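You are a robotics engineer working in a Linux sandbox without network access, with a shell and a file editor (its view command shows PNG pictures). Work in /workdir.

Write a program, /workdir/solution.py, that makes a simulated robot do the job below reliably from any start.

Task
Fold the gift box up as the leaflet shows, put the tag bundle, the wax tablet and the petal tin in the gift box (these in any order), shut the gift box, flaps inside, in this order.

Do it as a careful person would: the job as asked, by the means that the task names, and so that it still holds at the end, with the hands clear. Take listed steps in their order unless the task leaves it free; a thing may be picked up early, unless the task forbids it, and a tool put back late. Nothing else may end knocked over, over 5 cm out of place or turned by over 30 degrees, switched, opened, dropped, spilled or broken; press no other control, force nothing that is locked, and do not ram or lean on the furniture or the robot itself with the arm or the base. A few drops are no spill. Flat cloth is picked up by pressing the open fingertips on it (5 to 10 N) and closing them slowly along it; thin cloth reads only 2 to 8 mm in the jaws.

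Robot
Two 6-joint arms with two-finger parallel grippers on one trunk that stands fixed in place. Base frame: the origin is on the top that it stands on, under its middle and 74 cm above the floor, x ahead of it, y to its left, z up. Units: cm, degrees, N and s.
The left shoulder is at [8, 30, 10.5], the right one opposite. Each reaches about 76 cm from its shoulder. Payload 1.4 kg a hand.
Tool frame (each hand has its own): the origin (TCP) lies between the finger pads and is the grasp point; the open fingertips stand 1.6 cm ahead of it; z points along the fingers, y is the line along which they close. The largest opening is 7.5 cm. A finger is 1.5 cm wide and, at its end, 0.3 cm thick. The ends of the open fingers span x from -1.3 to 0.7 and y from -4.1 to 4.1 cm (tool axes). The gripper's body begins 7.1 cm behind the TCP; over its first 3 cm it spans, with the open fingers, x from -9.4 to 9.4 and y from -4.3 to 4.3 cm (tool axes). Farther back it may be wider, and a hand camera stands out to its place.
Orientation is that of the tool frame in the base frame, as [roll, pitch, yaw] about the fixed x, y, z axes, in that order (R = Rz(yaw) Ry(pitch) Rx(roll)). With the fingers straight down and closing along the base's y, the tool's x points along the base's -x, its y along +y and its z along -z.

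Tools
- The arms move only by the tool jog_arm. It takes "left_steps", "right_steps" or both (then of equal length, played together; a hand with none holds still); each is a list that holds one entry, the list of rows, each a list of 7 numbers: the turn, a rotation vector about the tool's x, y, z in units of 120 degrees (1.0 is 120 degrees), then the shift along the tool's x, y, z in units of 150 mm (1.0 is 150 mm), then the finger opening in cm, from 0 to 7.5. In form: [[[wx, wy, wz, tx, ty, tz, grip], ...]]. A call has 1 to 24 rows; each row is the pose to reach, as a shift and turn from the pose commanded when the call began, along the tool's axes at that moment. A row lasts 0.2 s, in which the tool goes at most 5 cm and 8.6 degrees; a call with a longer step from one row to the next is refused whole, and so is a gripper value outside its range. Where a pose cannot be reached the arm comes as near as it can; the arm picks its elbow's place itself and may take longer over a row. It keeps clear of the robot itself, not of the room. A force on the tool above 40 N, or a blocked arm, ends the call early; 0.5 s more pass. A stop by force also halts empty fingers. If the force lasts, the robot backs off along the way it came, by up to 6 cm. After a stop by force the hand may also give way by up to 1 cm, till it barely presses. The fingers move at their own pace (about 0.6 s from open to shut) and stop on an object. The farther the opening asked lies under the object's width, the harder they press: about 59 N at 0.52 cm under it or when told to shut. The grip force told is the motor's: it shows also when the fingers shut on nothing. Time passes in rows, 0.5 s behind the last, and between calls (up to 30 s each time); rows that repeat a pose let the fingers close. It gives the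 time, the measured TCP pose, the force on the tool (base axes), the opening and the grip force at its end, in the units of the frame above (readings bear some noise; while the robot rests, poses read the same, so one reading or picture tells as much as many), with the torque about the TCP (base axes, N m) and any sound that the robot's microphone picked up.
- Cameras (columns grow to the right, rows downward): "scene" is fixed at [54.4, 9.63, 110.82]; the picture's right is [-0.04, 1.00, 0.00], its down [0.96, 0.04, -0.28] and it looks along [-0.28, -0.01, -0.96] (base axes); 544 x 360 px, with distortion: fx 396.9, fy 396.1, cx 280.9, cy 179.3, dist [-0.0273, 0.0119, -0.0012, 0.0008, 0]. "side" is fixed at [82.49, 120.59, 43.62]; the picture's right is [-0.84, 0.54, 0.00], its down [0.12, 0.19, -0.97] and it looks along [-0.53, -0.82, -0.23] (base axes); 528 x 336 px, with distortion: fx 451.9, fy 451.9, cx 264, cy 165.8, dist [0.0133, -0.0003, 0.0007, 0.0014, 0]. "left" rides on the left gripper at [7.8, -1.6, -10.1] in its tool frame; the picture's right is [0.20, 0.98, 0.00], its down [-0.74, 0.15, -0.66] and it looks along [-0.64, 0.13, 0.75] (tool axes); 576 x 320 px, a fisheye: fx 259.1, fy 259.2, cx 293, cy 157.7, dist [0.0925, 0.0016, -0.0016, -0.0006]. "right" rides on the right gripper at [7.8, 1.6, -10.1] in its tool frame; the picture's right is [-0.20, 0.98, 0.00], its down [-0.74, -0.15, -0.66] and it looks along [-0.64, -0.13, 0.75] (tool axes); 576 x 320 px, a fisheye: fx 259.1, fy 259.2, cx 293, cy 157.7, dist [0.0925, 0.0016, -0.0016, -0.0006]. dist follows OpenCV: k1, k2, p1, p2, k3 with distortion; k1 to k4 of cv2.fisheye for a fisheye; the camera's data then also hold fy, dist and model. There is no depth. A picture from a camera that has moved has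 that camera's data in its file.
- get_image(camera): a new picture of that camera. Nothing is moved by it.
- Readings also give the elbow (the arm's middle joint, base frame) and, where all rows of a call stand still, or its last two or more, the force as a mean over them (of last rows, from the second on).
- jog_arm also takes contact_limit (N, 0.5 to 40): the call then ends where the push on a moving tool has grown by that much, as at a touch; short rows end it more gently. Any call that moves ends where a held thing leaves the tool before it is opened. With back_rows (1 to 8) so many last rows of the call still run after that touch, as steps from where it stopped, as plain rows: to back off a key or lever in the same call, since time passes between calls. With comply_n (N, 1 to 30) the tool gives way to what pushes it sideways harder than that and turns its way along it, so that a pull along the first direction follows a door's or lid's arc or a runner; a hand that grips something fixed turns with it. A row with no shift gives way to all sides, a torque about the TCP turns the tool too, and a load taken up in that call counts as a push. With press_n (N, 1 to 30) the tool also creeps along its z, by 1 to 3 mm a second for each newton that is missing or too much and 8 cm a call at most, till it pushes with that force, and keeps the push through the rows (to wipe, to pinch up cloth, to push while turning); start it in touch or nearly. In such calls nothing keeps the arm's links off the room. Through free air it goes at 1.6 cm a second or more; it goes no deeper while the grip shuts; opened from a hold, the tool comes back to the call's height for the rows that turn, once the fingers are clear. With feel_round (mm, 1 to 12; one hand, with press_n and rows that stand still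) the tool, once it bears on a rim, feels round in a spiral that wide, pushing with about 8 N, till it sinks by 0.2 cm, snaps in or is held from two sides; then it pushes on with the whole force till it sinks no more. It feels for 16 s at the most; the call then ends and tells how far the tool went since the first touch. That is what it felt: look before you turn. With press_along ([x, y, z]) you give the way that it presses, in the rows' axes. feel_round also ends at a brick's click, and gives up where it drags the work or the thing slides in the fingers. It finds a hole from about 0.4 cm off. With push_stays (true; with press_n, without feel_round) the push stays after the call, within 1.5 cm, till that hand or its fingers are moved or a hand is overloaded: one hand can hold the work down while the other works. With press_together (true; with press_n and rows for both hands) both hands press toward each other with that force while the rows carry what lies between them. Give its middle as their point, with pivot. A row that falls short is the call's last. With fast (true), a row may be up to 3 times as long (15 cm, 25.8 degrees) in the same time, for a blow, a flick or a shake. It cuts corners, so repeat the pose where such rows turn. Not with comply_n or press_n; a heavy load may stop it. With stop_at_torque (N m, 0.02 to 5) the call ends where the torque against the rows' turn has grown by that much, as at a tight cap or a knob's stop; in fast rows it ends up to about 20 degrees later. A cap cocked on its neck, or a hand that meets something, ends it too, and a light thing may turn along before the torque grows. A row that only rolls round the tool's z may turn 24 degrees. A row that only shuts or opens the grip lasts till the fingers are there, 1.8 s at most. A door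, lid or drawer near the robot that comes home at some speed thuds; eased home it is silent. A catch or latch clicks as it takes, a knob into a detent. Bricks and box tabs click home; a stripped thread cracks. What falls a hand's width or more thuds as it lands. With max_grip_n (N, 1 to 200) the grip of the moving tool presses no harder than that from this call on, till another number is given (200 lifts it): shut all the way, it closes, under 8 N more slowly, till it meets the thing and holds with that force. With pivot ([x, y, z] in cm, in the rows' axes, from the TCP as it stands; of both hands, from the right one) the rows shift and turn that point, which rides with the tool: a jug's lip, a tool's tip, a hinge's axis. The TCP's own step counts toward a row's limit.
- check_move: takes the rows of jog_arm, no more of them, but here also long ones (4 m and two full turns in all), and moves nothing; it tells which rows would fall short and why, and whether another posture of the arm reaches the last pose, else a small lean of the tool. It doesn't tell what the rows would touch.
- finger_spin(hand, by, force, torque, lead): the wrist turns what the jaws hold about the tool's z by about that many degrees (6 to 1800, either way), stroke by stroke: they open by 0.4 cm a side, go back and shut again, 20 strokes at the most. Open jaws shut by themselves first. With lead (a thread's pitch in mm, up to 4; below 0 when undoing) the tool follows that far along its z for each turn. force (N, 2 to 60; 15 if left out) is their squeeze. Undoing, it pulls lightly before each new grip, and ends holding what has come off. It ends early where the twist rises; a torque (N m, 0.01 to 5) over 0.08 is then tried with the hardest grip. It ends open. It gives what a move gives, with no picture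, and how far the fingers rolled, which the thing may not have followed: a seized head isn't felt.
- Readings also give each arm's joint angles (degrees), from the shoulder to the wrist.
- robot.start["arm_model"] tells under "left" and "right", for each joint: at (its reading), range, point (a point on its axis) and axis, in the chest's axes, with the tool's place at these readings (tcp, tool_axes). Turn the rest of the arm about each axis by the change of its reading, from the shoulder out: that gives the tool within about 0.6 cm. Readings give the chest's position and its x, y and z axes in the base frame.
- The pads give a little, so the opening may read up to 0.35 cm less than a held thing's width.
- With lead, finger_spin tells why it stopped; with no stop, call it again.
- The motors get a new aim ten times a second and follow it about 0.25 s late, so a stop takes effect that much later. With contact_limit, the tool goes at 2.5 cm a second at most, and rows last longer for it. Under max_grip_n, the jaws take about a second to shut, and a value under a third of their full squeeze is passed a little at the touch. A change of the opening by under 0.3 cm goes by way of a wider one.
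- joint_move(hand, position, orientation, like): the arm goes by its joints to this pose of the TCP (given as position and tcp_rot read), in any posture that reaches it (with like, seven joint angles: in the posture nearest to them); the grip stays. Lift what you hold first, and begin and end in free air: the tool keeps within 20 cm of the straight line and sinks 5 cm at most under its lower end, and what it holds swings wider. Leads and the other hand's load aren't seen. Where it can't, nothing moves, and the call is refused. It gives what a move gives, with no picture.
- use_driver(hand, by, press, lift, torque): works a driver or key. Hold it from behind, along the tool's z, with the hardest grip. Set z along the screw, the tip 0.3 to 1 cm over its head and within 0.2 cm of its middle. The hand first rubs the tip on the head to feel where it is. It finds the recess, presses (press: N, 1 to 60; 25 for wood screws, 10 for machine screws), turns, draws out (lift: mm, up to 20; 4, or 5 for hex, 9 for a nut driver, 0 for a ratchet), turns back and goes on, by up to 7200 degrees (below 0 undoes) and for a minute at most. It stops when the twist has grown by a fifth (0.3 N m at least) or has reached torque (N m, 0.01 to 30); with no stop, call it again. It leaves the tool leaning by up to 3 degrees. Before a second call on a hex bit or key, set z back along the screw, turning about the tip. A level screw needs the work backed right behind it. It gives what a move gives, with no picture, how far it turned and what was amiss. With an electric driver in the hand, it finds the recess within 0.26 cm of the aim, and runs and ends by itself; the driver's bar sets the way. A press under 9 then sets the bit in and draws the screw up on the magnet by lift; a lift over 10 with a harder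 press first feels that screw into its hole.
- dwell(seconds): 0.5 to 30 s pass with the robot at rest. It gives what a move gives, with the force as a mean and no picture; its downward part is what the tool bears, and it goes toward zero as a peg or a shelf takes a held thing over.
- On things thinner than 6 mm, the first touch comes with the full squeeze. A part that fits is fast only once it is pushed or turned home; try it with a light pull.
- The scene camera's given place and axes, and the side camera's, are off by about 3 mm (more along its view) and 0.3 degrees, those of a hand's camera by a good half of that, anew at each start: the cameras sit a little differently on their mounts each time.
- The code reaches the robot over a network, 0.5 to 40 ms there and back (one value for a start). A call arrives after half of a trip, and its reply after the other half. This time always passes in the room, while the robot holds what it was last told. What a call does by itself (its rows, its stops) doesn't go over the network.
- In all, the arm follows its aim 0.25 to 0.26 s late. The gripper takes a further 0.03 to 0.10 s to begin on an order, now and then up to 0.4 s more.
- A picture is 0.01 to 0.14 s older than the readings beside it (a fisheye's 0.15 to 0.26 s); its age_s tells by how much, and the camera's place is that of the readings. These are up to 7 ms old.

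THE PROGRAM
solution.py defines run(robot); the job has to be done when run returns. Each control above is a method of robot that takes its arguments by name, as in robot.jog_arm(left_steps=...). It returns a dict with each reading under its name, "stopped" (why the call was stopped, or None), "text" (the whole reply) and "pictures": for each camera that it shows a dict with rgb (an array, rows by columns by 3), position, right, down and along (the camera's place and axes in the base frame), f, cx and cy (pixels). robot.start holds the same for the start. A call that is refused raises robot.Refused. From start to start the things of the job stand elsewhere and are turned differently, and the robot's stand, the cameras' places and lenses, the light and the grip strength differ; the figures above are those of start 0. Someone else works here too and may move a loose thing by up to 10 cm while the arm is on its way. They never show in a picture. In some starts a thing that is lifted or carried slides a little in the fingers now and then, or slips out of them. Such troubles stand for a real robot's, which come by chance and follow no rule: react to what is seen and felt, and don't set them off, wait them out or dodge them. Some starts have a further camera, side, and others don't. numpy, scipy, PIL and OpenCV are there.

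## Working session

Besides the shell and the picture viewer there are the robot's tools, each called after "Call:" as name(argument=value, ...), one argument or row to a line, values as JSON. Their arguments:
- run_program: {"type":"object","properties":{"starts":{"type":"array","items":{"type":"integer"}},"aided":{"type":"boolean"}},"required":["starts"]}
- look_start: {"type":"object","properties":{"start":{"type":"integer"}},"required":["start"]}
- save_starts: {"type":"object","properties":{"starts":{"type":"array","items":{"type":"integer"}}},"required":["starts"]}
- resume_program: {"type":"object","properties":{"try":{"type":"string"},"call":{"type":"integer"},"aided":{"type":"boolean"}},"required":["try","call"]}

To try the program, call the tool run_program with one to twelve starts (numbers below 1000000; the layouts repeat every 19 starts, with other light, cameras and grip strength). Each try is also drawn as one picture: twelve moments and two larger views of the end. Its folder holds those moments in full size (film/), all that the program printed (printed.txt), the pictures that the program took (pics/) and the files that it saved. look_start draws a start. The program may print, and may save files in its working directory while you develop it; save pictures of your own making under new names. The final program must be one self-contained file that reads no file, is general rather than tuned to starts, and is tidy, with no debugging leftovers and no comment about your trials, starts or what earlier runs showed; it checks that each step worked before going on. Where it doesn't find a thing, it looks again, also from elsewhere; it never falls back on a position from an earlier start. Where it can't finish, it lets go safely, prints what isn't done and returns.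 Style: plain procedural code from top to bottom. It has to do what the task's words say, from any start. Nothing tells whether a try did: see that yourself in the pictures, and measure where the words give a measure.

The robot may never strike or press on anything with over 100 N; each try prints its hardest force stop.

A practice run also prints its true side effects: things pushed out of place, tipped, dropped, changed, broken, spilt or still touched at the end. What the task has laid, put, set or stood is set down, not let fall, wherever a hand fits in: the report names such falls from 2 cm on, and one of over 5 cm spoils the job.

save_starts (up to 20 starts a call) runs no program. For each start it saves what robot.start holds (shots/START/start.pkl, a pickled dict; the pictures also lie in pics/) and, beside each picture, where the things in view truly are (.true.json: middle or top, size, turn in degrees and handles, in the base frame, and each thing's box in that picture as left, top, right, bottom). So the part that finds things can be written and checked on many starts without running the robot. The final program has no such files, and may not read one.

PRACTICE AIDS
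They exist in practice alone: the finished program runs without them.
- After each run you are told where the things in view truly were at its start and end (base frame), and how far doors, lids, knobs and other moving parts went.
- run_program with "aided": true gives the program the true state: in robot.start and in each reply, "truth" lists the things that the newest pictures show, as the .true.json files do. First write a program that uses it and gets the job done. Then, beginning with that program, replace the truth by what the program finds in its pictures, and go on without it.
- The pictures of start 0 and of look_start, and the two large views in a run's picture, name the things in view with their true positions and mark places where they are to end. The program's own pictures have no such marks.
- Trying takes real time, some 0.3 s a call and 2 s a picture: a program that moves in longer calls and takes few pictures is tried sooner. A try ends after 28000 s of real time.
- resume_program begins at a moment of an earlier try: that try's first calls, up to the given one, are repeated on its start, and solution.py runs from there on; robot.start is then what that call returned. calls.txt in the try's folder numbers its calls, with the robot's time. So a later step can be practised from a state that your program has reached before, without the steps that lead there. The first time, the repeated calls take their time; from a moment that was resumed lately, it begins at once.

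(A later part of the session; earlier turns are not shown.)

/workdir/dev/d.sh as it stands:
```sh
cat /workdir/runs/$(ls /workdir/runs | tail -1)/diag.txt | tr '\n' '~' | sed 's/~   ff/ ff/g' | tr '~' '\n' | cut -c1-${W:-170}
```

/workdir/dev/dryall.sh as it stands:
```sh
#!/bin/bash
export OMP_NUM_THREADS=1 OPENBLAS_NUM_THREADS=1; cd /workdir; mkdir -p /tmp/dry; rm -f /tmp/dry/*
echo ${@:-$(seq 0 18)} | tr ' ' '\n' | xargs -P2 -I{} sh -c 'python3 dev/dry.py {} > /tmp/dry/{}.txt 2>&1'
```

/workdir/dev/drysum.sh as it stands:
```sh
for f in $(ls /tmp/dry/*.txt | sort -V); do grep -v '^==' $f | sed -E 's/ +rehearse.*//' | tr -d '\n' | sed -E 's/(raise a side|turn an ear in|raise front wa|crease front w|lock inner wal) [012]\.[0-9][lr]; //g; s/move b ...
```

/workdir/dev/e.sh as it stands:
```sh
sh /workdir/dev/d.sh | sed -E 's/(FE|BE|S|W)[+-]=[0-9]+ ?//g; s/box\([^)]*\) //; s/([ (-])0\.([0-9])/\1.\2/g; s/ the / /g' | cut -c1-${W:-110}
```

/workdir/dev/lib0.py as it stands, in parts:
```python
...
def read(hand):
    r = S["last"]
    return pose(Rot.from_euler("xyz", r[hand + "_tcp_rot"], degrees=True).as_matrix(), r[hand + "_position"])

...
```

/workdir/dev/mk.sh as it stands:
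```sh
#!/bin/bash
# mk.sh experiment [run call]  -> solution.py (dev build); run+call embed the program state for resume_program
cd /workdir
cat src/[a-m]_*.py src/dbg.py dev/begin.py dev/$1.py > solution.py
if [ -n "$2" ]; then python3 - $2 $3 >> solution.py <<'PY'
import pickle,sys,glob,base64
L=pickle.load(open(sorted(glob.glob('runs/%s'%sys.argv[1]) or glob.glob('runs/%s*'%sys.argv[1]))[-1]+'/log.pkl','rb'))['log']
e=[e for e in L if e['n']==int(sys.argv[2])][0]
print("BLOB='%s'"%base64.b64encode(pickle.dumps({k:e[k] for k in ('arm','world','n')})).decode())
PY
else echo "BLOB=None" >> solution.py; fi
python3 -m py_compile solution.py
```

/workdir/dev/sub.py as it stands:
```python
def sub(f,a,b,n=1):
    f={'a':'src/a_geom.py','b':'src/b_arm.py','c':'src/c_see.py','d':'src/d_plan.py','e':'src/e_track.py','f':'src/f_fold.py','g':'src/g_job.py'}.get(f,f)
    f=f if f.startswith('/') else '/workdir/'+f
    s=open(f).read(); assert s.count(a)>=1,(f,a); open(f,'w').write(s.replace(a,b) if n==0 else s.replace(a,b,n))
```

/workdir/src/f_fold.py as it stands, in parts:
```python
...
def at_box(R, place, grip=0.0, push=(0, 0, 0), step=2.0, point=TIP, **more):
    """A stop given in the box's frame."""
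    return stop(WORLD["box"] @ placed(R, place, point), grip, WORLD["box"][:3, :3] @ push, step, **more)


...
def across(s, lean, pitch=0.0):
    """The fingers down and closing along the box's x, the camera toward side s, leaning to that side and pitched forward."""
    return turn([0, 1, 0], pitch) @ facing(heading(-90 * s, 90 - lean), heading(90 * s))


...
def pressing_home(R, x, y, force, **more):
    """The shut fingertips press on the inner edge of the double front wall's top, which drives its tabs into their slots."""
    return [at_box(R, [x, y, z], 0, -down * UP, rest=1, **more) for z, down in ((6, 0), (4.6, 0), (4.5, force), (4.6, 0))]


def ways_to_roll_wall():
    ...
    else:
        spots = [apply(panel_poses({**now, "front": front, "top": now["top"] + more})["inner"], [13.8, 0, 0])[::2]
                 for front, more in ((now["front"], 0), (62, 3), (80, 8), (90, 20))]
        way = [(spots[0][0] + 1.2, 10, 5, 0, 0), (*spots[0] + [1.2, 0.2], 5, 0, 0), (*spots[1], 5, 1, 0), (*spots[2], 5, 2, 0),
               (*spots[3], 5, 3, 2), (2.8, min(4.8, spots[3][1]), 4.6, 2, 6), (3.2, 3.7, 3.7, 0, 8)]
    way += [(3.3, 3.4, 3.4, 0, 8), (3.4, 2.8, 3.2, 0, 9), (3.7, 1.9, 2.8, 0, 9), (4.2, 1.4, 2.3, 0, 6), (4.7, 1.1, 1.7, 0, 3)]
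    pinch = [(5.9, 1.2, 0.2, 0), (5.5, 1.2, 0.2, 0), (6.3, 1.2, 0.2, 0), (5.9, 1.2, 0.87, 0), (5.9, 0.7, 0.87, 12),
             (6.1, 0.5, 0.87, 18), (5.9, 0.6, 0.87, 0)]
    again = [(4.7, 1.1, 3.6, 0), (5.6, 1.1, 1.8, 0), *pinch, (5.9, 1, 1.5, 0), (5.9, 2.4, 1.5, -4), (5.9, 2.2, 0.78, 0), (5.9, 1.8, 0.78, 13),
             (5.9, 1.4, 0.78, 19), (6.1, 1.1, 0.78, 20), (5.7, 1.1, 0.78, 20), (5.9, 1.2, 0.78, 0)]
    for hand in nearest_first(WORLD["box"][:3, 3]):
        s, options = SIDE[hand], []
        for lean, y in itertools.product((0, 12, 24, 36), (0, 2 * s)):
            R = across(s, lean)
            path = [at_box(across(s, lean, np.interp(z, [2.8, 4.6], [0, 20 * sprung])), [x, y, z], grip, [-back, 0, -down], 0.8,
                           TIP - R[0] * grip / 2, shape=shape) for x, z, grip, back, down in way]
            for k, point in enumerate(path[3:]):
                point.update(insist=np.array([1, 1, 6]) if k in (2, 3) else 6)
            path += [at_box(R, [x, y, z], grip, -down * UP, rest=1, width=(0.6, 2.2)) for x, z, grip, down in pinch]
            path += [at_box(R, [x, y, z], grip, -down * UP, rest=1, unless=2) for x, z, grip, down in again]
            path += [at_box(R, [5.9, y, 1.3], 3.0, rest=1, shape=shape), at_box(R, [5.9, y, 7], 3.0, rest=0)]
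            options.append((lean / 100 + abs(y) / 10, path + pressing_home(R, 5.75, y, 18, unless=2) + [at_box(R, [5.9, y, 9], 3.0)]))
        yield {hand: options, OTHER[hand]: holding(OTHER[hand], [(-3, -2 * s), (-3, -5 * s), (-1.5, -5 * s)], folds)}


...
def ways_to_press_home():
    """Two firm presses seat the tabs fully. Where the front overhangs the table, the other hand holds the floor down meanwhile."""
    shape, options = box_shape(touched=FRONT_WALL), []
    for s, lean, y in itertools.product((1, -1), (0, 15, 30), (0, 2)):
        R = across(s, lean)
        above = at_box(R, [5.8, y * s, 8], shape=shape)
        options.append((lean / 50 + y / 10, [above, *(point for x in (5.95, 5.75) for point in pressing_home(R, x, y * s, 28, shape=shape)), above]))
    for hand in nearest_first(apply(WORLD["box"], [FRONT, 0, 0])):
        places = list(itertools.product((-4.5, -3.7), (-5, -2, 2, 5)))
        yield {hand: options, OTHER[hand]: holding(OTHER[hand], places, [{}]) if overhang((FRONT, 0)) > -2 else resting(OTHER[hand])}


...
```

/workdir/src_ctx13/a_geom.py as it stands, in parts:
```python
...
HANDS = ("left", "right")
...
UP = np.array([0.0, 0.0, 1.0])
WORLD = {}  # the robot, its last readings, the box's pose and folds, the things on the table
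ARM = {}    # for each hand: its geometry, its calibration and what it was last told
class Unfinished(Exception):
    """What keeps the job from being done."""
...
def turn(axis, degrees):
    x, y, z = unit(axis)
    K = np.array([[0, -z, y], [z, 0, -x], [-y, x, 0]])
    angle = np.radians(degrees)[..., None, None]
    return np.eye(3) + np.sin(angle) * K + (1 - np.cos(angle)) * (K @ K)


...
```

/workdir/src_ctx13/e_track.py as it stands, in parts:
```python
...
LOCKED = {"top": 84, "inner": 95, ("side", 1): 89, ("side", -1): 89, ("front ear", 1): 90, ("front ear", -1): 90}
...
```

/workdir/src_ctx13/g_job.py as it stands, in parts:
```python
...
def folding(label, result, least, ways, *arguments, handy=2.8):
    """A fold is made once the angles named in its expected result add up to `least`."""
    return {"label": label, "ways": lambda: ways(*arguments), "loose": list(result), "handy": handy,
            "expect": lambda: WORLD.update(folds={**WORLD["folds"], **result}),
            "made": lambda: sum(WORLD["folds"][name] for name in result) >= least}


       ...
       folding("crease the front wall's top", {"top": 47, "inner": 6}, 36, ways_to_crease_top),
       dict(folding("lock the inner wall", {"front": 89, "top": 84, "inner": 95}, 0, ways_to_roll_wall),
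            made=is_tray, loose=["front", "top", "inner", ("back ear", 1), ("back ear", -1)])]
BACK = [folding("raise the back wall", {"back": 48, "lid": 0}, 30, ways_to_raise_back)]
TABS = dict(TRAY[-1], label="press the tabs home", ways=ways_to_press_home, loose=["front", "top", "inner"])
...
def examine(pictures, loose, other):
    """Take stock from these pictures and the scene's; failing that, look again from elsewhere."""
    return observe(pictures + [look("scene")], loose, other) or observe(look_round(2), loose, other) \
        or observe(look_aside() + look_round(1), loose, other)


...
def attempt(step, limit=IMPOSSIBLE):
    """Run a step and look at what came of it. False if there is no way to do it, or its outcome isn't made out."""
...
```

```bash
cd /workdir; W=130 sh dev/e.sh
```

```text
PLAN lock inner wall 1.89 | r az115 dip49 cam-104 joints .6 fingers 1.1 | l az-16 dip50 cam82 | gap 3.8
[325] see  .97 slr(-.0 .1 .3) sll(.0 -.1 .1) ERR box(.26 -.30 -.0)
[327]   4: FW=70 WT=51 IW=66 | r tip(6.5 -.0 4.3) d(-.8 .2 .3) F(2
[328]   5: FW=82 WT=50 | r tip(5.1 -.1 3.9) d(.1 .2 -.1) F(10 2 2) w3.43
[329]   6: FW=88 WT=52 IW=68 | r tip(5.0 -.1 3.7) d(-.2 .2 -.2) F(10 1 2) w3.14
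[330]   7: WT=59 IW=84 | r tip(5.0 -.5 2.0) d(-.2 -.2 -1.5) F(6 3 2) w3.14
[331]   8: WT=56 IW=86 | r tip(4.9 -1.0 1.6) d(-.3 -.7 -1.6) F(8 3 0) w3.40
[332]   9: IW=92 | r tip(5.0 -1.1 1.3) d(-.2 -.8 -1.5) F(6 2 -1) w3.05
   [333] stopped in row 2 (right hand): held thing left tool; commanded pose is now measured one
[334]   10: WT=57 IW=95 | r tip(5.2 -1.1 1.0) d(-.1 -.8 -.9) F(3 2 4) w2.79
[335]   11: WT=61 IW=99 | r tip(5.4 -.9 1.1) d(-.2 -.6 -.3) F(-1 -1 2) w2.31
[336]   12: FW=89 WT=64 IW=103 | r tip(5.7 -.4 1.4) d(-.0 -.2 .3) F(-8 -5 -1) w1.94
[337]   13: FW=90 WT=70 IW=110 | r tip(6.1 -.2 1.6) d(.0 .1 .4) F(-7 -4 -0) w0.88
[338]   14: | r tip(6.0 -.0 1.7) d(.3 .2 .5) F(8 1 2) w0.88
[339]   15: | r tip(6.2 -.2 1.6) d(-.3 .0 .4) F(-10 -4 1) w0.89
[340]   16: IW=108 | r tip(5.9 -.2 1.3) d(-.2 .1 .1) F(5 1 2) w1.26
[341]   17: IW=110 | r tip(6.0 -.8 .4) d(-.1 -.5 -.3) F(2 -0 16) w0.93
[342]   18: | r tip(6.1 -.9 .3) d(-.2 -.6 -.2) F(-5 -1 18) w0.93
[343]   19: | r tip(6.0 -.4 .7) d(-.1 -.1 .1) F(6 2 2) w0.93
[344]   20: FW=77 WT=14 IW=102 | r tip(5.3 -.3 .8) d(.4 -.0 -.3) F(7 3 -0) w4.06
[345]   21: FW=76 WT=8 IW=107 | r tip(5.5 -.5 .8) d(-.3 -.2 -.3) F(-7 -3 0) w4.00
[346]   22: | r tip(5.5 -.5 .8) d(-.5 -.2 -.4) F(-8 -2 0) w4.00
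[347]   23: | r tip(5.4 -.3 .9) d(-.3 -.0 -.3) F(6 4 0) w3.95
[348]   24: FW=74 | r tip(5.6 -.5 .8) d(-.9 -.2 -.4) F(-9 -2 -1) w3.95
[349]   25: | r tip(5.5 -.3 .9) d(-.6 -.0 -.3) F(3 2 -1) w3.95
[350]   26: IW=108 | r tip(5.6 -.7 .5) d(-.5 -.4 -.2) F(0 2 16) w3.94
[351]   27: | r tip(5.5 -.8 .4) d(-.7 -.4 -.1) F(-4 1 20) w3.96
[352]   28: | r tip(5.5 -.3 .8) d(-.5 .0 .2) F(5 2 1) w3.92
[353]   29: | r tip(5.6 -.5 .8) d(-.4 -.2 -.2) F(-0 -0 -3) w3.92
[354]   30: tilt2 FW=72 BW=2 | r tip(5.5 -.4 1.4) d(-.4 .1 -1.0) F(-1 1 -12) w3.92
[355]   31: tilt2 | r tip(5.6 -.5 1.4) d(-.4 -.1 -.8) F(-2 2 -10) w3.92
[356]   32: FW=75 BW=0 | r tip(5.4 -.7 .5) d(-.6 -.2 -1.3) F(4 3 11) w3.92
[357]   33: | r tip(5.4 -.9 .4) d(-.5 -.4 -1.1) F(2 4 17) w3.92
[358]   34: | r tip(5.5 -.9 .4) d(-.6 -.4 -.7) F(-3 2 14) w3.92
[359]   35: | r tip(5.3 -.8 .3) d(-.4 -.3 -.8) F(5 4 17) w3.92
[360]   36: | r tip(5.6 -.5 .8) d(-.3 -.1 -.4) F(-6 -1 -6) w3.92
[361]   37: | r tip(5.6 -.5 .8) d(-.3 -.1 -.5) F(-5 0 -8) w3.92
[362]   38: tilt14 FW=66 WT=0 BW=14 | r tip(4.9 -.6 4.1) d(-1.0 .0 -2.9) F(-0 4 -14) w3.92
[363]   39: tilt13 FW=67 | r tip(4.8 -.5 3.9) d(-.9 .2 -2.1) F(10 5 -7) w3.92
[364]   40: tilt10 FW=70 WT=2 BW=10 | r tip(5.1 -.6 3.0) d(-.6 -.0 -1.6) F(8 6 -6) w3.92
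[365]   41: FW=81 WT=-1 BW=1 | r tip(4.8 -1.0 .7) d(-1.0 -.7 -3.8) F(2 7 -1) w3.92
[366]   42: tilt5 FW=76 BW=5 | r tip(5.0 -.7 2.1) d(-.8 -.4 -2.5) F(1 3 -11) w3.92
[367]   43: tilt20 FW=59 BW=21 | r tip(4.6 -.7 5.4) d(-1.5 -.3 -3.6) F(-1 2 -16) w3.92
   share .19
   share .20
   share .26
   share .27
[373] see UNSEEN FW,WT,IW,BE+,BE- .13 FW=89 WT=84 IW=95 slr(.1 -.0 .0) sll(-.2 -.0 -.1) ERR box(-26.57 -7.56 
   resync left [-.59  .49  .34 -1.6  -.68 -.73]
   [381] heard: thud, thud
   share .00
   share .43
   share .22
   share .37
[393] see UNSEEN FW,WT,IW,BE+,BE- .00 FW=89 WT=84 IW=95 ERR box(16.29 49.18 -46.6)
   share .00
   share .36
   share .42
   share .42
[412] see UNSEEN FW,WT,IW,BE+,BE- .00 FW=89 WT=84 IW=95 ERR box(16.29 49.18 -46.6)
[412] after lock inner wall: tilt171
Not done: could not see what came of trying to lock inner wall.
cpu 212 calls 94 time 1121
```

```bash
cd /workdir; python3 - <<'E'
exec(open('/workdir/dev/sub.py').read())
sub('f', "again = [(4.7, 1.1, 3.6, 0), (5.6, 1.1, 1.8, 0),", "again = [(5.3, 1.1, 2.4, 0), (5.6, 1.1, 1.8, 0),")
sub('f', "rest=1, unless=2) for x, z, grip, down in again]", "rest=1, width=(0.6, 3), unless=2) for x, z, grip, down in again]")
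E
dev/mk.sh x56 066_start63 318
```

```text
(no output)
```

Call:
resume_program(
  try="066_start63",
  call=318,
  aided=true,
)

```text
start 63: the program ran to its end; ended at 1019 s after 79 calls; force stops 1, the hardest at 40 N; side effects: none; picture: runs/071_start63/film.png
truly, at the start (base frame, cm): gift box middle [18.5, -9.0, 0.2], turned 89.0 degrees; tag bundle middle [24.5, -36.4, 0.8], turned -45.0 degrees; gift box inside top [18.3, -9.0, 0.3], turned 89.0 degrees; wax tablet middle [17.9, -48.0, 0.8], turned -111.0 degrees; petal tin middle [17.5, 13.9, 0.9], turned -156.0 degrees; gift box left front ear middle [26.8, -20.5, 0.2], turned to -0.0 degrees (shut 90.0, open 0.0); gift box inner wall middle [31.8, -9.3, 0.2], turned to -0.0 degrees (shut 90.0, open 0.0); gift box wall top middle [29.4, -9.3, 0.2], turned to -0.0 degrees (shut 90.0, open 0.0); gift box left side middle [18.2, -20.3, 0.2], turned to 0.0 degrees (shut 90.0, open 0.0); gift box front wall middle [26.9, -9.2, 0.2], turned to -0.0 degrees (shut 90.0, open 0.0); gift box right front ear middle [27.3, 2.1, 0.2], turned to -0.0 degrees (shut 90.0, open 0.0); gift box left back ear middle [9.8, -20.1, 0.2], turned to 0.0 degrees (shut 90.0, open 0.0); gift box right side middle [18.7, 2.3, 0.2], turned to 0.0 degrees (shut 90.0, open 0.0); gift box back wall middle [10.0, -8.8, 0.2], turned to -0.0 degrees (shut 90.0, open 0.0); gift box left lid wing middle [1.6, -18.9, 0.2], turned to 0.0 degrees (shut 90.0, open 0.0); gift box right back ear middle [10.4, 2.5, 0.2], turned to 0.0 degrees (shut 90.0, open 0.0)
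truly, at the end (base frame, cm): gift box middle [29.8, -0.2, 0.2], turned 93.0 degrees; tag bundle middle [24.5, -36.4, 0.8], turned -45.0 degrees; gift box inside top [29.7, -0.2, 0.3], turned 93.0 degrees; wax tablet middle [17.9, -48.0, 0.8], turned -111.0 degrees; petal tin middle [23.8, 20.2, 0.9], turned -111.0 degrees; gift box left side middle [30.3, -9.3, 2.3], turned to 89.2 degrees (shut 90.0, open 0.0); gift box right side middle [29.4, 9.0, 2.3], turned to 89.2 degrees (shut 90.0, open 0.0); gift box right front ear middle [35.5, 6.6, 2.3], turned to 89.5 degrees (shut 90.0, open 0.0); gift box left back ear middle [23.9, -7.2, 2.3], turned to 82.9 degrees (shut 90.0, open 0.0); gift box wall top middle [35.8, 0.1, 4.5], turned to 90.5 degrees (shut 90.0, open 0.0); gift box right back ear middle [23.3, 6.3, 2.3], turned to 82.0 degrees (shut 90.0, open 0.0); gift box front wall middle [36.1, 0.1, 2.3], turned to 89.3 degrees (shut 90.0, open 0.0); gift box inner wall middle [35.4, 0.1, 2.3], turned to 88.5 degrees (shut 90.0, open 0.0); gift box left lid wing middle [13.7, -11.2, 0.2], turned to 0.3 degrees (shut 90.0, open 0.0); gift box right lid wing middle [12.8, 9.4, 0.2], turned to 0.4 degrees (shut 90.0, open 0.0); gift box back wall middle [21.4, -0.5, 0.2], turned to 0.0 degrees (shut 90.0, open 0.0)
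truly, parts that move: gift box left front ear turns from 90 (shut) to 0 (open) degrees: -0 at the start, -0 to 101.3 on the way, 89.5 at the end; gift box inner wall turns from 90 (shut) to 0 (open) degrees: -0 at the start, -0 to 111.7 on the way, 88.5 at the end; gift box wall top turns from 90 (shut) to 0 (open) degrees: -0 at the start, -0 to 90.7 on the way, 90.5 at the end; gift box left side turns from 90 (shut) to 0 (open) degrees: 0 at the start, 0 to 89.2 on the way, 89.2 at the end; gift box front wall turns from 90 (shut) to 0 (open) degrees: -0 at the start, -0 to 90.1 on the way, 89.3 at the end; gift box right front ear turns from 90 (shut) to 0 (open) degrees: -0 at the start, -0 to 99.8 on the way, 89.5 at the end; gift box left back ear turns from 90 (shut) to 0 (open) degrees: 0 at the start, 0 to 83 on the way, 82.9 at the end; gift box right side turns from 90 (shut) to 0 (open) degrees: 0 at the start, 0 to 89.2 on the way, 89.2 at the end
Not done: test.
cpu 36 calls 79 time 1018
```

```bash
cd /workdir; W=130 sh dev/e.sh | tail -n +12
```

```text
[336]   13: FW=90 WT=68 IW=112 | r tip(6.1 -.2 1.5) d(.0 .1 .3) F(-8 -4 -1) w0.81
[337]   14: | r tip(6.0 -.0 1.6) d(.2 .3 .4) F(6 1 2) w0.81
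[338]   15: | r tip(6.2 -.2 1.6) d(-.3 .1 .3) F(-10 -4 0) w0.82
[339]   16: WT=70 IW=110 | r tip(6.0 -.0 1.4) d(-.1 .3 .2) F(4 1 3) w0.90
[340]   17: WT=74 IW=106 | r tip(6.2 -.4 .4) d(.1 -.1 -.3) F(-2 1 14) w0.90
[341]   18: | r tip(6.0 -.5 .3) d(-.3 -.2 -.2) F(-5 -1 18) w0.90
[342]   19: | r tip(6.0 -.1 .7) d(-.0 .2 .1) F(4 1 2) w0.90
[343]   20: IW=105 | r tip(5.8 -.0 .8) d(.3 .3 -.3) F(6 2 -1) w2.43
[344]   21: | r tip(5.9 -.3 .8) d(.1 .0 -.3) F(4 3 -2) w1.80
[345]   22: IW=106 | r tip(6.2 -.3 .9) d(.1 .0 -.3) F(-6 -2 -2) w0.85
[346]   23: | r tip(6.0 -.1 .8) d(.3 .2 -.4) F(8 4 0) w0.85
[347]   24: | r tip(6.2 -.3 .8) d(-.3 -.0 -.5) F(-9 -4 0) w0.86
[348]   25: IW=105 | r tip(6.0 -.1 .9) d(-.1 .2 -.3) F(7 2 1) w2.27
[349]   26: | r tip(6.7 -.5 .5) d(.6 -.2 -.3) F(4 1 12) w2.27
[350]   27: | r tip(5.9 -.5 .3) d(-.4 -.2 -.2) F(-6 -3 17) w0.89
[351]   28: | r tip(6.0 -.2 .7) d(-.1 .2 .1) F(8 2 2) w0.94
[352]   29: | r tip(6.2 -.2 1.0) d(.1 .1 -.0) F(-2 -1 -4) w1.53
[353]   30: WT=73 | r tip(6.3 -.0 2.8) d(.2 .3 .4) F(-2 -1 -4) w1.54
[354]   31: IW=107 | r tip(6.0 -.1 2.7) d(-.0 .2 .5) F(2 0 5) w0.87
[355]   32: | r tip(6.2 -.4 2.4) d(.1 -.0 .6) F(0 -1 21) w0.87
[356]   33: | r tip(5.7 -.4 1.7) d(-.3 -.1 .3) F(-0 -0 24) w0.87
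[357]   34: | r tip(5.9 -.6 1.6) d(-.3 -.2 .5) F(-3 -2 26) w0.87
[358]   35: WT=74 IW=106 | r tip(5.7 -.4 1.7) d(-.1 -.0 .5) F(1 -3 28) w0.87
[359]   36: | r tip(6.2 -.2 2.6) d(.2 .2 1.4) F(-6 -4 6) w0.87
[360]   37: | r tip(5.9 -.3 1.1) d(-.1 .1 -.2) F(0 -1 2) w2.95
[361]   38: | r tip(6.5 -.2 7.0) d(.5 .3 .0) F(-1 -0 -3) w2.95
[362]   39: | r tip(5.7 -.4 5.7) d(-.2 .0 -.3) F(4 1 1)
[363]   40: IW=105 | r tip(5.9 -.5 5.1) d(.1 -.1 .5) F(-0 -1 6)
   [364] heard: click, click
[364]   41: WT=83 IW=96 | r tip(5.5 -.6 4.5) d(-.3 -.2 -.0) F(-1 -1 22)
[365]   42: | r tip(5.8 -.4 5.0) d(.0 .0 .4) F(-3 -2 2)
[366]   43: | r tip(6.1 -.2 8.8) d(.2 .2 -.2) F(-0 1 -2) w3.00
[372] see FW,WT,IW,BE+,BE- .96 FW=88 WT=84 IW=95 slr(.1 -.1 .4) sll(-.3 .3 -.8) ERR box(.11 -.25 -.3)
[372] after lock inner wall: FW=89 WT=84 IW=95
PLAN press tabs home .86 | l az-90 dip75 cam90 | r az12 dip50 cam-85 | gap 4.2
[377] see  .97 sll(.1 -.1 .3) slr(-.0 -.0 .0) ERR box(.21 -.06 -.0)
[379]   2: | l tip(6.0 .2 5.8) d(-.1 .3 -.2) F(0 -1 3)
[380]   3: | l tip(5.7 .2 4.7) d(-.3 .2 .1) F(3 -1 6)
[381]   4: WT=90 IW=89 | l tip(5.7 .6 3.7) d(-.4 .7 -.8) F(1 -2 30)
[382]   5: | l tip(5.8 .1 4.8) d(-.3 .2 .2) F(-3 3 -3)
[383]   6: | l tip(5.8 -.1 5.8) d(-.1 .0 -.2) F(-0 3 -3)
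[384]   7: | l tip(5.5 .3 4.5) d(-.4 .4 -.1) F(4 -4 3)
   [385] stopped in row 7 (left hand): force on tool passed its limit at 40 N (the readings are from after stop); 
[385]   8: | l tip(4.0 2.0 .3) d(.0 .0 .0) F(1 0 3)
   FAILED
   resync right [ .03 -.17  .46  1.38  1.43 -.59]
[397] see FW,WT,IW .97 FW=89 WT=84 IW=95 sll(-.0 -.1 .2) slr(-.1 -.3 -.3) ERR WT 84/90 IW 95/88
[397] after press tabs home: FW=89 WT=90 IW=88
Not done: test.
cpu 36 calls 79 time 1018
```

```bash
cd /workdir; grep -n "^def facing" -A8 src/a_geom.py; python3 - <<'E'
exec(open('/workdir/dev/sub.py').read())
sub('f', '''    """Two firm presses seat the tabs fully. Where the front overhangs the table, the other hand holds the floor down meanwhile."""''',
'''    """A firm press with the fingertips' width across the wall seats the tabs fully.
    Where the front overhangs the table, the other hand holds the floor down meanwhile."""''')
sub('f', '''    for s, lean, y in itertools.product((1, -1), (0, 15, 30), (0, 2)):
        R = across(s, lean)
        above = at_box(R, [5.8, y * s, 8], shape=shape)
        options.append((lean / 50 + y / 10, [above, *(point for x in (5.95, 5.75) for point in pressing_home(R, x, y * s, 28, shape=shape)), above]))
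''','''    for roll, lean, y in itertools.product((90, -90), (0, 12, -12, 24, -24), (0, 2, -2)):
        R = across(1, lean) @ turn(UP, roll)
        above = at_box(R, [5.8, y, 8], shape=shape)
        options.append((abs(lean) / 50 + abs(y) / 10, [above, *pressing_home(R, PX, y, 28, shape=shape), above]))
''')
E
cat > dev/x57.py <<'E'
def after_survey():
    global PX
    if LOOSE: examine([], LOOSE, WORLD["folds"])
    for PX in (6.2,5.8,5.5,5.2):
        for h in HANDS: ARM[h]['failed']=[]
        attempt(TABS)
    raise Unfinished('test')
LOOSE=["top","inner"]
E
dev/mk.sh x57 071_start63 372
```

```text
89:def facing(z, x):
90-    """The orientation whose z is z and whose x is as near x as can be."""
91-    z = unit(z)
92-    x = unit(x - z * (z @ x))
93-    return np.column_stack([x, np.cross(z, x), z])
94-
95-
96-def placed(R, at, point):
97-    """The pose of orientation R that has its own `point` at `at`."""
```

Call:
resume_program(
  try="071_start63",
  call=372,
  aided=true,
)

```text
start 63: the program ran to its end; ended at 1128 s after 71 calls; force stops 0; side effects: none; picture: runs/072_start63/film.png
truly, at the start (base frame, cm): gift box middle [18.5, -9.0, 0.2], turned 89.0 degrees; tag bundle middle [24.5, -36.4, 0.8], turned -45.0 degrees; gift box inside top [18.3, -9.0, 0.3], turned 89.0 degrees; wax tablet middle [17.9, -48.0, 0.8], turned -111.0 degrees; petal tin middle [17.5, 13.9, 0.9], turned -156.0 degrees; gift box left front ear middle [26.8, -20.5, 0.2], turned to -0.0 degrees (shut 90.0, open 0.0); gift box inner wall middle [31.8, -9.3, 0.2], turned to -0.0 degrees (shut 90.0, open 0.0); gift box wall top middle [29.4, -9.3, 0.2], turned to -0.0 degrees (shut 90.0, open 0.0); gift box left side middle [18.2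, -20.3, 0.2], turned to 0.0 degrees (shut 90.0, open 0.0); gift box front wall middle [26.9, -9.2, 0.2], turned to -0.0 degrees (shut 90.0, open 0.0); gift box right front ear middle [27.3, 2.1, 0.2], turned to -0.0 degrees (shut 90.0, open 0.0); gift box left back ear middle [9.8, -20.1, 0.2], turned to 0.0 degrees (shut 90.0, open 0.0); gift box right side middle [18.7, 2.3, 0.2], turned to 0.0 degrees (shut 90.0, open 0.0); gift box back wall middle [10.0, -8.8, 0.2], turned to -0.0 degrees (shut 90.0, open 0.0); gift box left lid wing middle [1.6, -18.9, 0.2], turned to 0.0 degrees (shut 90.0, open 0.0); gift box right back ear middle [10.4, 2.5, 0.2], turned to 0.0 degrees (shut 90.0, open 0.0)
truly, at the end (base frame, cm): gift box middle [29.9, -0.2, 0.2], turned 92.0 degrees; tag bundle middle [24.5, -36.4, 0.8], turned -45.0 degrees; gift box inside top [29.7, -0.3, 0.3], turned 92.0 degrees; wax tablet middle [17.9, -48.0, 0.8], turned -111.0 degrees; petal tin middle [23.8, 20.2, 0.9], turned -111.0 degrees; gift box left side middle [30.2, -9.4, 2.3], turned to 89.6 degrees (shut 90.0, open 0.0); gift box right side middle [29.5, 8.9, 2.3], turned to 89.6 degrees (shut 90.0, open 0.0); gift box right front ear middle [35.6, 6.4, 2.3], turned to 89.5 degrees (shut 90.0, open 0.0); gift box left back ear middle [23.9, -7.2, 2.3], turned to 82.9 degrees (shut 90.0, open 0.0); gift box wall top middle [35.8, 0.0, 4.4], turned to 93.1 degrees (shut 90.0, open 0.0); gift box right back ear middle [23.4, 6.3, 2.3], turned to 82.0 degrees (shut 90.0, open 0.0); gift box front wall middle [36.2, 0.0, 2.3], turned to 89.3 degrees (shut 90.0, open 0.0); gift box inner wall middle [35.4, 0.0, 2.3], turned to 86.0 degrees (shut 90.0, open 0.0); gift box left lid wing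 middle [13.7, -11.1, 0.2], turned to 0.3 degrees (shut 90.0, open 0.0); gift box right lid wing middle [12.9, 9.4, 0.2], turned to 0.4 degrees (shut 90.0, open 0.0); gift box back wall middle [21.4, -0.6, 0.2], turned to 0.0 degrees (shut 90.0, open 0.0)
truly, parts that move: gift box left front ear turns from 90 (shut) to 0 (open) degrees: -0 at the start, -0 to 101.3 on the way, 89.5 at the end; gift box inner wall turns from 90 (shut) to 0 (open) degrees: -0 at the start, -0 to 111.7 on the way, 86 at the end; gift box wall top turns from 90 (shut) to 0 (open) degrees: -0 at the start, -0 to 94.4 on the way, 93.1 at the end; gift box left side turns from 90 (shut) to 0 (open) degrees: 0 at the start, 0 to 89.6 on the way, 89.6 at the end; gift box front wall turns from 90 (shut) to 0 (open) degrees: -0 at the start, -0 to 90.1 on the way, 89.3 at the end; gift box right front ear turns from 90 (shut) to 0 (open) degrees: -0 at the start, -0 to 99.8 on the way, 89.5 at the end; gift box left back ear turns from 90 (shut) to 0 (open) degrees: 0 at the start, 0 to 83 on the way, 82.9 at the end; gift box right side turns from 90 (shut) to 0 (open) degrees: 0 at the start, 0 to 89.6 on the way, 89.6 at the end
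Not done: test.
cpu 69 calls 71 time 1128
```

```bash
cd /workdir; W=130 sh dev/e.sh | grep -v ' [256]: '
```

```text
[373] see WT,IW .96 WT=84 IW=95 ERR box(.09 -.10 .1)
PLAN press tabs home 1.17 | l az-90 dip78 cam180 | r az12 dip50 cam-86 | gap 2.3
[378] see  .97 sll(-.0 -.3 .5) slr(-.1 -.0 .0) ERR box(.18 -.03 .2)
[381]   3: | l tip(6.0 .2 4.8) d(-.3 .2 .2) F(2 -1 6)
[382]   4: WT=89 IW=90 | l tip(5.9 .5 3.7) d(-.4 .5 -.8) F(1 -3 30)
[390] see FW,WT,IW .97 FW=83 WT=84 IW=95 sll(.4 -.2 .6) slr(-.2 -.3 -.5) ERR WT 84/90 FW 83/89 IW 95/89
[390] after press tabs home: FW=89 WT=90 IW=89
PLAN press tabs home 1.21 | l az-90 dip66 cam180 | r az11 dip62 cam-61 | gap 2.9
[396] see  .96 sll(.2 -.0 .5) slr(.1 -.1 .2) ERR WT 84/90 IW 95/89 FW 84/89
[399]   3: | l tip(5.6 .2 4.7) d(-.4 .2 .1) F(1 1 5)
[400]   4: | l tip(5.6 .7 3.6) d(-.4 .7 -.9) F(2 -1 30)
[409] see FW,WT,IW .94 FW=83 WT=84 IW=95 sll(.4 -.2 .7) slr(-.0 -.4 -.1) ERR WT 84/91 FW 83/89 IW 95/88
[409] after press tabs home: FW=89 WT=91 IW=88
PLAN press tabs home 1.26 | l az-90 dip66 cam180 | r az87 dip75 cam-173 | gap 3.1
[414] see  .98 sll(.4 .1 .4) slr(-.0 .0 .5) ERR WT 84/91 IW 95/88 FW 84/89
[417]   3: | l tip(5.5 2.4 4.6) d(-.2 .3 .0) F(2 1 5)
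[418]   4: WT=92 IW=87 | l tip(5.3 2.8 3.4) d(-.4 .6 -1.1) F(2 0 30)
[426] see FW,WT,IW .97 FW=85 WT=84 IW=95 sll(.4 -.1 .6) slr(-.1 -.2 .1) ERR WT 84/92 IW 95/87
[426] after press tabs home: FW=89 WT=92 IW=87
PLAN press tabs home 1.26 | l az-90 dip66 cam180 | r az87 dip75 cam-173 | gap 3.1
[431] see  .97 sll(.4 .1 .3) slr(.0 .0 .4) ERR WT 84/92 IW 95/87
[434]   3: | l tip(5.3 2.4 4.4) d(-.1 .3 -.2) F(2 -1 2)
[435]   4: WT=94 | l tip(5.2 2.7 3.5) d(-.2 .5 -1.0) F(-0 -1 26)
[443] see FW,WT,IW .96 FW=84 WT=84 IW=95 sll(.4 -.1 .6) slr(-.2 -.3 -.1) ERR WT 84/93 FW 84/89 IW 95/86
[443] after press tabs home: FW=89 WT=93 IW=86
Not done: test.
cpu 69 calls 71 time 1128
```

```bash
cd /workdir; sed -i 's/pressing_home(R, PX, y, 28/pressing_home(R, 5.75, y, 28/' src/f_fold.py; cat src/e_track.py
```

```text
# ---------------------------------------------------------------- keeping track of the box

FOLDS = list(PANELS)[1:]


def fit_box(pictures, prior, spread, reaches):
    """Fit the box's pose and folds to the pictures."""
    def adopt(x):
        WORLD.update(box=on_table(*x[:3]), folds=dict(zip(FOLDS, x[3:].tolist())))

    fit_outline(pictures, adopt, box_values(), prior, spread, 0.5, reaches)


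def box_values():
    return np.r_[WORLD["box"][:2, 3], yaw_of(WORLD["box"]), [WORLD["folds"][name] for name in FOLDS]]


def scan_folds(pictures, loose, guesses):
    """Find the angles of the loose folds that the pictures bear out best: from the guesses and the best of a coarse grid,
    each fold is tried at all its angles, alone and with the one before it making up for it."""
    def merit(angles):
        WORLD["folds"] = {**WORLD["folds"], **dict(zip(loose, angles))}
        seen = [(agreement(picture)[0] @ [1, -0.4], overlap(picture)) for picture in pictures]
        return np.vdot(seen, [(1, 0.02) if picture["camera"] in HANDS else (2, 0.15) for picture in pictures]) - np.abs(angles - guesses[0]).sum() / 8

    moves = dict(zip(loose, np.eye(len(loose))))
    moves = [moves[name] - moves[PANELS[name][0]] for name in loose if PANELS[name][0] in loose] + list(moves.values())
    grid = [np.r_[pair, guesses[1][2:]] for pair in itertools.product(range(0, 101, 6), repeat=2) if 1 < len(loose) < 6]
    ends = []
    for best in guesses[:len(loose)] + sorted(grid, key=merit)[-2:]:
        for move in moves[::-1]:
            tries = [best + change * move for change in range(-120, 121, 3)]
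            best = max([best] + [angles for angles in tries if np.abs((angles - 49) * move).max() < 63], key=merit)
        ends.append(best)
    merit(max(ends, key=merit))


def outline_share(pictures):
    """The share of the box's outline that is seen where it should be."""
    seen, expected = sum(agreement(picture)[1] * (1 if picture["camera"] in HANDS else 3) for picture in pictures)
    return seen / max(expected, 150)


def track_box(pictures, loose, other):
    """Find the box near where it is expected, with its loose folds at any angle. Gives the share of its outline that is seen."""
    prior, guesses = box_values(), [np.array([folds[name] for name in loose], float) for folds in (WORLD["folds"], other)]
    spread = np.r_[0.5, 0.5, 2, [30 if name in loose else 0.7 + 1.8 * (WORLD["folds"][name] > 8) for name in FOLDS]]
    for picture in pictures:
        place_camera(picture)
    fit_box(pictures, prior, spread, (24, 16, 10, 6))
    if loose:
        scan_folds(pictures, loose, guesses)
    fit_box(pictures, prior, spread, (10, 7, 5, 3, 3))
    return outline_share(pictures)


# ---------------------------------------------------------------- finding the things

def oval(x, y, a, b):
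    return [x, y] + turn(UP, np.arange(0, 360, 15))[:, :2, 0] * [a, b]


# What the things look like from above: patches of colour, the whole top first.
LOOKS = {"tag bundle": [((215, 200, 172), mirrored([(4, 2.4), (-4, 2.4)])), ((130, 52, 70), mirrored([(-1.85, 2.4), (-2.8, 2.4)])),
                        ((100, 55, 125), oval(1.85, 0.05, 1.15, 1.1)), ((190, 140, 55), oval(1.85, 0.05, 0.45, 0.45)),
                        ((70, 80, 40), oval(0.3, 0.55, 0.5, 0.25))],
         "wax tablet": [((220, 172, 68), mirrored([(3.1, 1.9), (-3.1, 1.9)])), ((65, 80, 30), mirrored([(2.4, 0), (-1.6, 0.8), (-2.6, 0.5)]))],
         "petal tin": [((215, 212, 205), oval(0, 0, 2.3, 2.3)), ((240, 230, 210), oval(0, 0, 1.9, 1.9)), ((200, 60, 80), oval(0.7, 0, 0.85, 0.85)),
                       ((175, 160, 145), oval(-0.75, 0, 0.2, 1.4))]}
TABLE_COLOUR, CARD_COLOUR = (185, 170, 142), (45, 85, 55)


def tints(rgb):
    """Two tints and the fine detail of an image, none of which changes much with the light."""
    red, green, blue = np.moveaxis(np.log(cv2.GaussianBlur(rgb, (0, 0), 1.3) + 8), 2, 0)
    fine, coarse = (cv2.GaussianBlur(np.log(rgb.sum(2) + 24), (0, 0), size) for size in (0.8, 2.5))
    return np.dstack([red - green, blue - green, 0.1 * np.tanh((fine - coarse) / 0.08)])


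def likeness(name, ground, yaw):
    """A thing from above at four pixels a cm, and a mask of it with a little of the ground."""
    image, mask = np.full((176, 176, 3), ground, np.float32), np.zeros((176, 176), np.float32)
    for colour, outline in LOOKS[name]:
        corners = [np.int32(np.round(16 * np.array(outline) @ turn(UP, -yaw)[:2, :2] + 87.5))]
        cv2.fillPoly(image, corners, colour)
        cv2.polylines(cv2.fillPoly(mask, corners, 1), corners, True, 1, 20)
    image, mask = (cv2.resize(each, (44, 44), interpolation=cv2.INTER_AREA) for each in (image, mask))
    return tints(image), np.uint8(mask > 0.5)


def match_thing(picture, name, middle, radius):
    """The best match for a thing's top near a place, on the table and not on another thing: its score, up to 1, and the thing's pose."""
    frame, grid = shifted([*middle, THINGS[name][2]]), np.arange(-radius - 5.375, radius + 5.4, 0.25)
    above = tints(from_above(picture, picture["smooth"], frame, grid, grid))
    above += np.random.default_rng(0).normal(0, 0.02, above.shape)
    places = middle + np.stack(np.meshgrid(grid[:-43], grid[:-43]), -1) + 5.375
    allowed = np.abs((places - WORLD["table"][:2, 3]) @ WORLD["table"][:2, 0] + 21) < 25
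    for other in set(WORLD["things"]) - {name}:
        allowed &= np.linalg.norm(places - WORLD["things"][other][:2, 3], axis=2) > 3.5

    def match(ground, yaw):
        image, mask = likeness(name, ground, yaw)
        scores = np.where(allowed, cv2.matchTemplate(above, image, cv2.TM_CCOEFF_NORMED, mask=mask), 0)
        return scores.max(), ground, yaw, *places.reshape(-1, 2)[scores.argmax()]

    _, ground, yaw, *_ = max(match(ground, yaw) for ground in (TABLE_COLOUR, CARD_COLOUR) for yaw in range(0, 360, 15))
    score, _, yaw, x, y = max(match(ground, yaw + change) for change in range(-10, 11, 2))
    return score, on_table(x, y, yaw)


def find_thing(pictures, name, radius):
    """Note where a thing is, if one of the pictures shows it within so many cm of where it should be."""
    middle, best = WORLD["things"].get(name, shifted([15, 0, 0]))[:2, 3], (0.6, None)
    for picture in pictures:
        if best[0] < 0.75:
            best = max(best, match_thing(picture, name, middle, radius), key=lambda match: match[0])
    if best[1] is not None:
        WORLD["things"] = {**WORLD["things"], name: best[1]}
    return best[1] is not None


# ---------------------------------------------------------------- taking stock

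# The folds that a locked front wall holds fast.
LOCKED = {"top": 84, "inner": 95, ("side", 1): 89, ("side", -1): 89, ("front ear", 1): 90, ("front ear", -1): 90}


def is_tray():
    """Only a locked front wall stays upright."""
    return WORLD["folds"]["front"] > 78


def is_inside(name):
    x, y, _ = apply(inverse(WORLD["box"]), WORLD["things"][name][:3, 3])
    return abs(x) < FRONT and abs(y) < FLANK


def move_box(box):
    """Note that the box, and what is in it, now stands there."""
    change = box @ inverse(WORLD["box"])
    WORLD["things"] = {name: change @ T if is_inside(name) else T for name, T in WORLD["things"].items()}
    WORLD["box"] = box


def find_box(pictures, loose, other):
    """Find the box as it is expected; failing that, elsewhere, then with the other folds, then folded anyhow."""
    box, folds, bent = WORLD["box"], WORLD["folds"], [name for name in loose if name in FOLDS]
    best = (0.66, box, folds)
    for turns, start, names, enough in (((-40, -20, 0, 20, 40) * ("box" in loose), folds, bent, 0.85), (range(-80, 81, 20), folds, bent, 0.8),
                                        (range(-80, 81, 20), other, bent, 0.7), (range(-80, 81, 20), other, FOLDS, 0.7)):
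        WORLD.update(box=box, folds=start)
        if turns:
            search_box(pictures, turns)
        share = track_box(pictures, names, other)
        if share < 0.85: print("   share", "%.2f" % share)  # DEV
        if share > best[0] + 0.04:
            best = (share, WORLD["box"], WORLD["folds"])
        if best[0] > enough:
            break
    if best[1] is not WORLD["box"]:
        WORLD.update(box=best[1], folds=best[2])
        track_box(pictures, [], other)
    WORLD.update(box=box, folds=best[2])
    move_box(best[1])
    if is_tray():
        WORLD["folds"] = {**WORLD["folds"], **LOCKED}
    return best[0] > 0.7


def observe(pictures, loose, other):
    """Update the box and the things from pictures, the scene's last. `loose` names what may have changed,
    and `other` the folds that the box may have instead of the expected ones. False if any of it isn't made out."""
    expected = dict(WORLD)  # DEV
    seen = find_box(pictures, loose, other)
    found = [name for name in THINGS if (name in loose or not is_inside(name)) and find_thing(pictures[(name in loose) - 1:], name, 13)]
    seen = all([name in found or find_thing(pictures[::-1], name, 65) for name in loose if name in THINGS]) and seen
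    checked(pictures, loose, expected, other, seen)  # DEV
    return seen
```

```bash
cd /workdir; python3 - <<'E'
exec(open('/workdir/dev/sub.py').read())
sub('e', 'LOCKED = {"top": 84, "inner": 95, (', 'LOCKED = {"front": 89, "top": 87, "inner": 92, (')
sub('e', 'return WORLD["folds"]["front"] > 78', 'return WORLD["folds"]["front"] > 74')
sub('g', '''dict(folding("lock the inner wall", {"front": 89, "top": 84, "inner": 95}, 0, ways_to_roll_wall),
            made=is_tray,''', '''dict(folding("lock the inner wall", LOCKED, 0, ways_to_roll_wall),
            made=is_tray,''')
E
dev/mk.sh all; timeout 560 dev/dryall.sh 3 12 0 5; sh dev/drysum.sh
```

```text
raise a side inf;mv 0.8l; press tabs hom 1.3l; B 1.4l; press tabs hom 1.3l; W 2.1l; W inf;mv 0.9r; W 1.7l; F 2.2l; press tabs hom 0.6r; put wax 2.1r; put tag inf; get tag 1.4r; put tag 1.2r; put petal inf;mv 1.1r; put petal 0.8l; shut lid inf;mv 0.5r; shut lid 0.7l; DONE RESULT 0 90s 345

raise a side inf;mv 1.1l; turn an ear in 15.4l;mv 1.9l; crease front w 2.8l;mv 1.8l; press tabs hom 1.1l; B 2.0l; press tabs hom 1.3l; W 2.7r; W 1.3r; F 2.5l; press tabs hom 1.3l; put tag inf;mv 0.8l; put tag 1.4r; put wax 1.5r; put petal 2.7l; shut lid 1.0l; DONE RESULT 3 140s 359

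raise a side inf;move wax 1.2r; mv 0.7l; press tabs hom 1.2l; B 1.8l; press tabs hom 1.3l; W inf;mv 0.5r; W 2.2l; W 1.9l; F inf;mv 0.4r; F 1.9l; press tabs hom 0.4r; put wax 1.5r; put tag inf; get tag 1.7r; put tag 1.5r; put petal inf;mv 1.0r; put petal 1.3l; shut lid inf;mv 0.5r; shut lid 0.7l; DONE RESULT 5 130s 355

raise a side inf;mv 0.7l; turn an ear in 3.3l;mv 1.9l; turn an ear in 3.0l; press tabs hom 1.1l; B 2.2l; press tabs hom 1.3l; W inf;mv 0.8l; W 2.1l; W 1.8l; F inf;mv 0.4r; F 1.8l; press tabs hom 0.4r; put tag 1.5r; put wax 1.4r; put petal inf; get petal 2.2l; put petal 0.9l; shut lid 3.5l;mv 0.5r; shut lid 0.7l; DONE RESULT 12 144s 358
```

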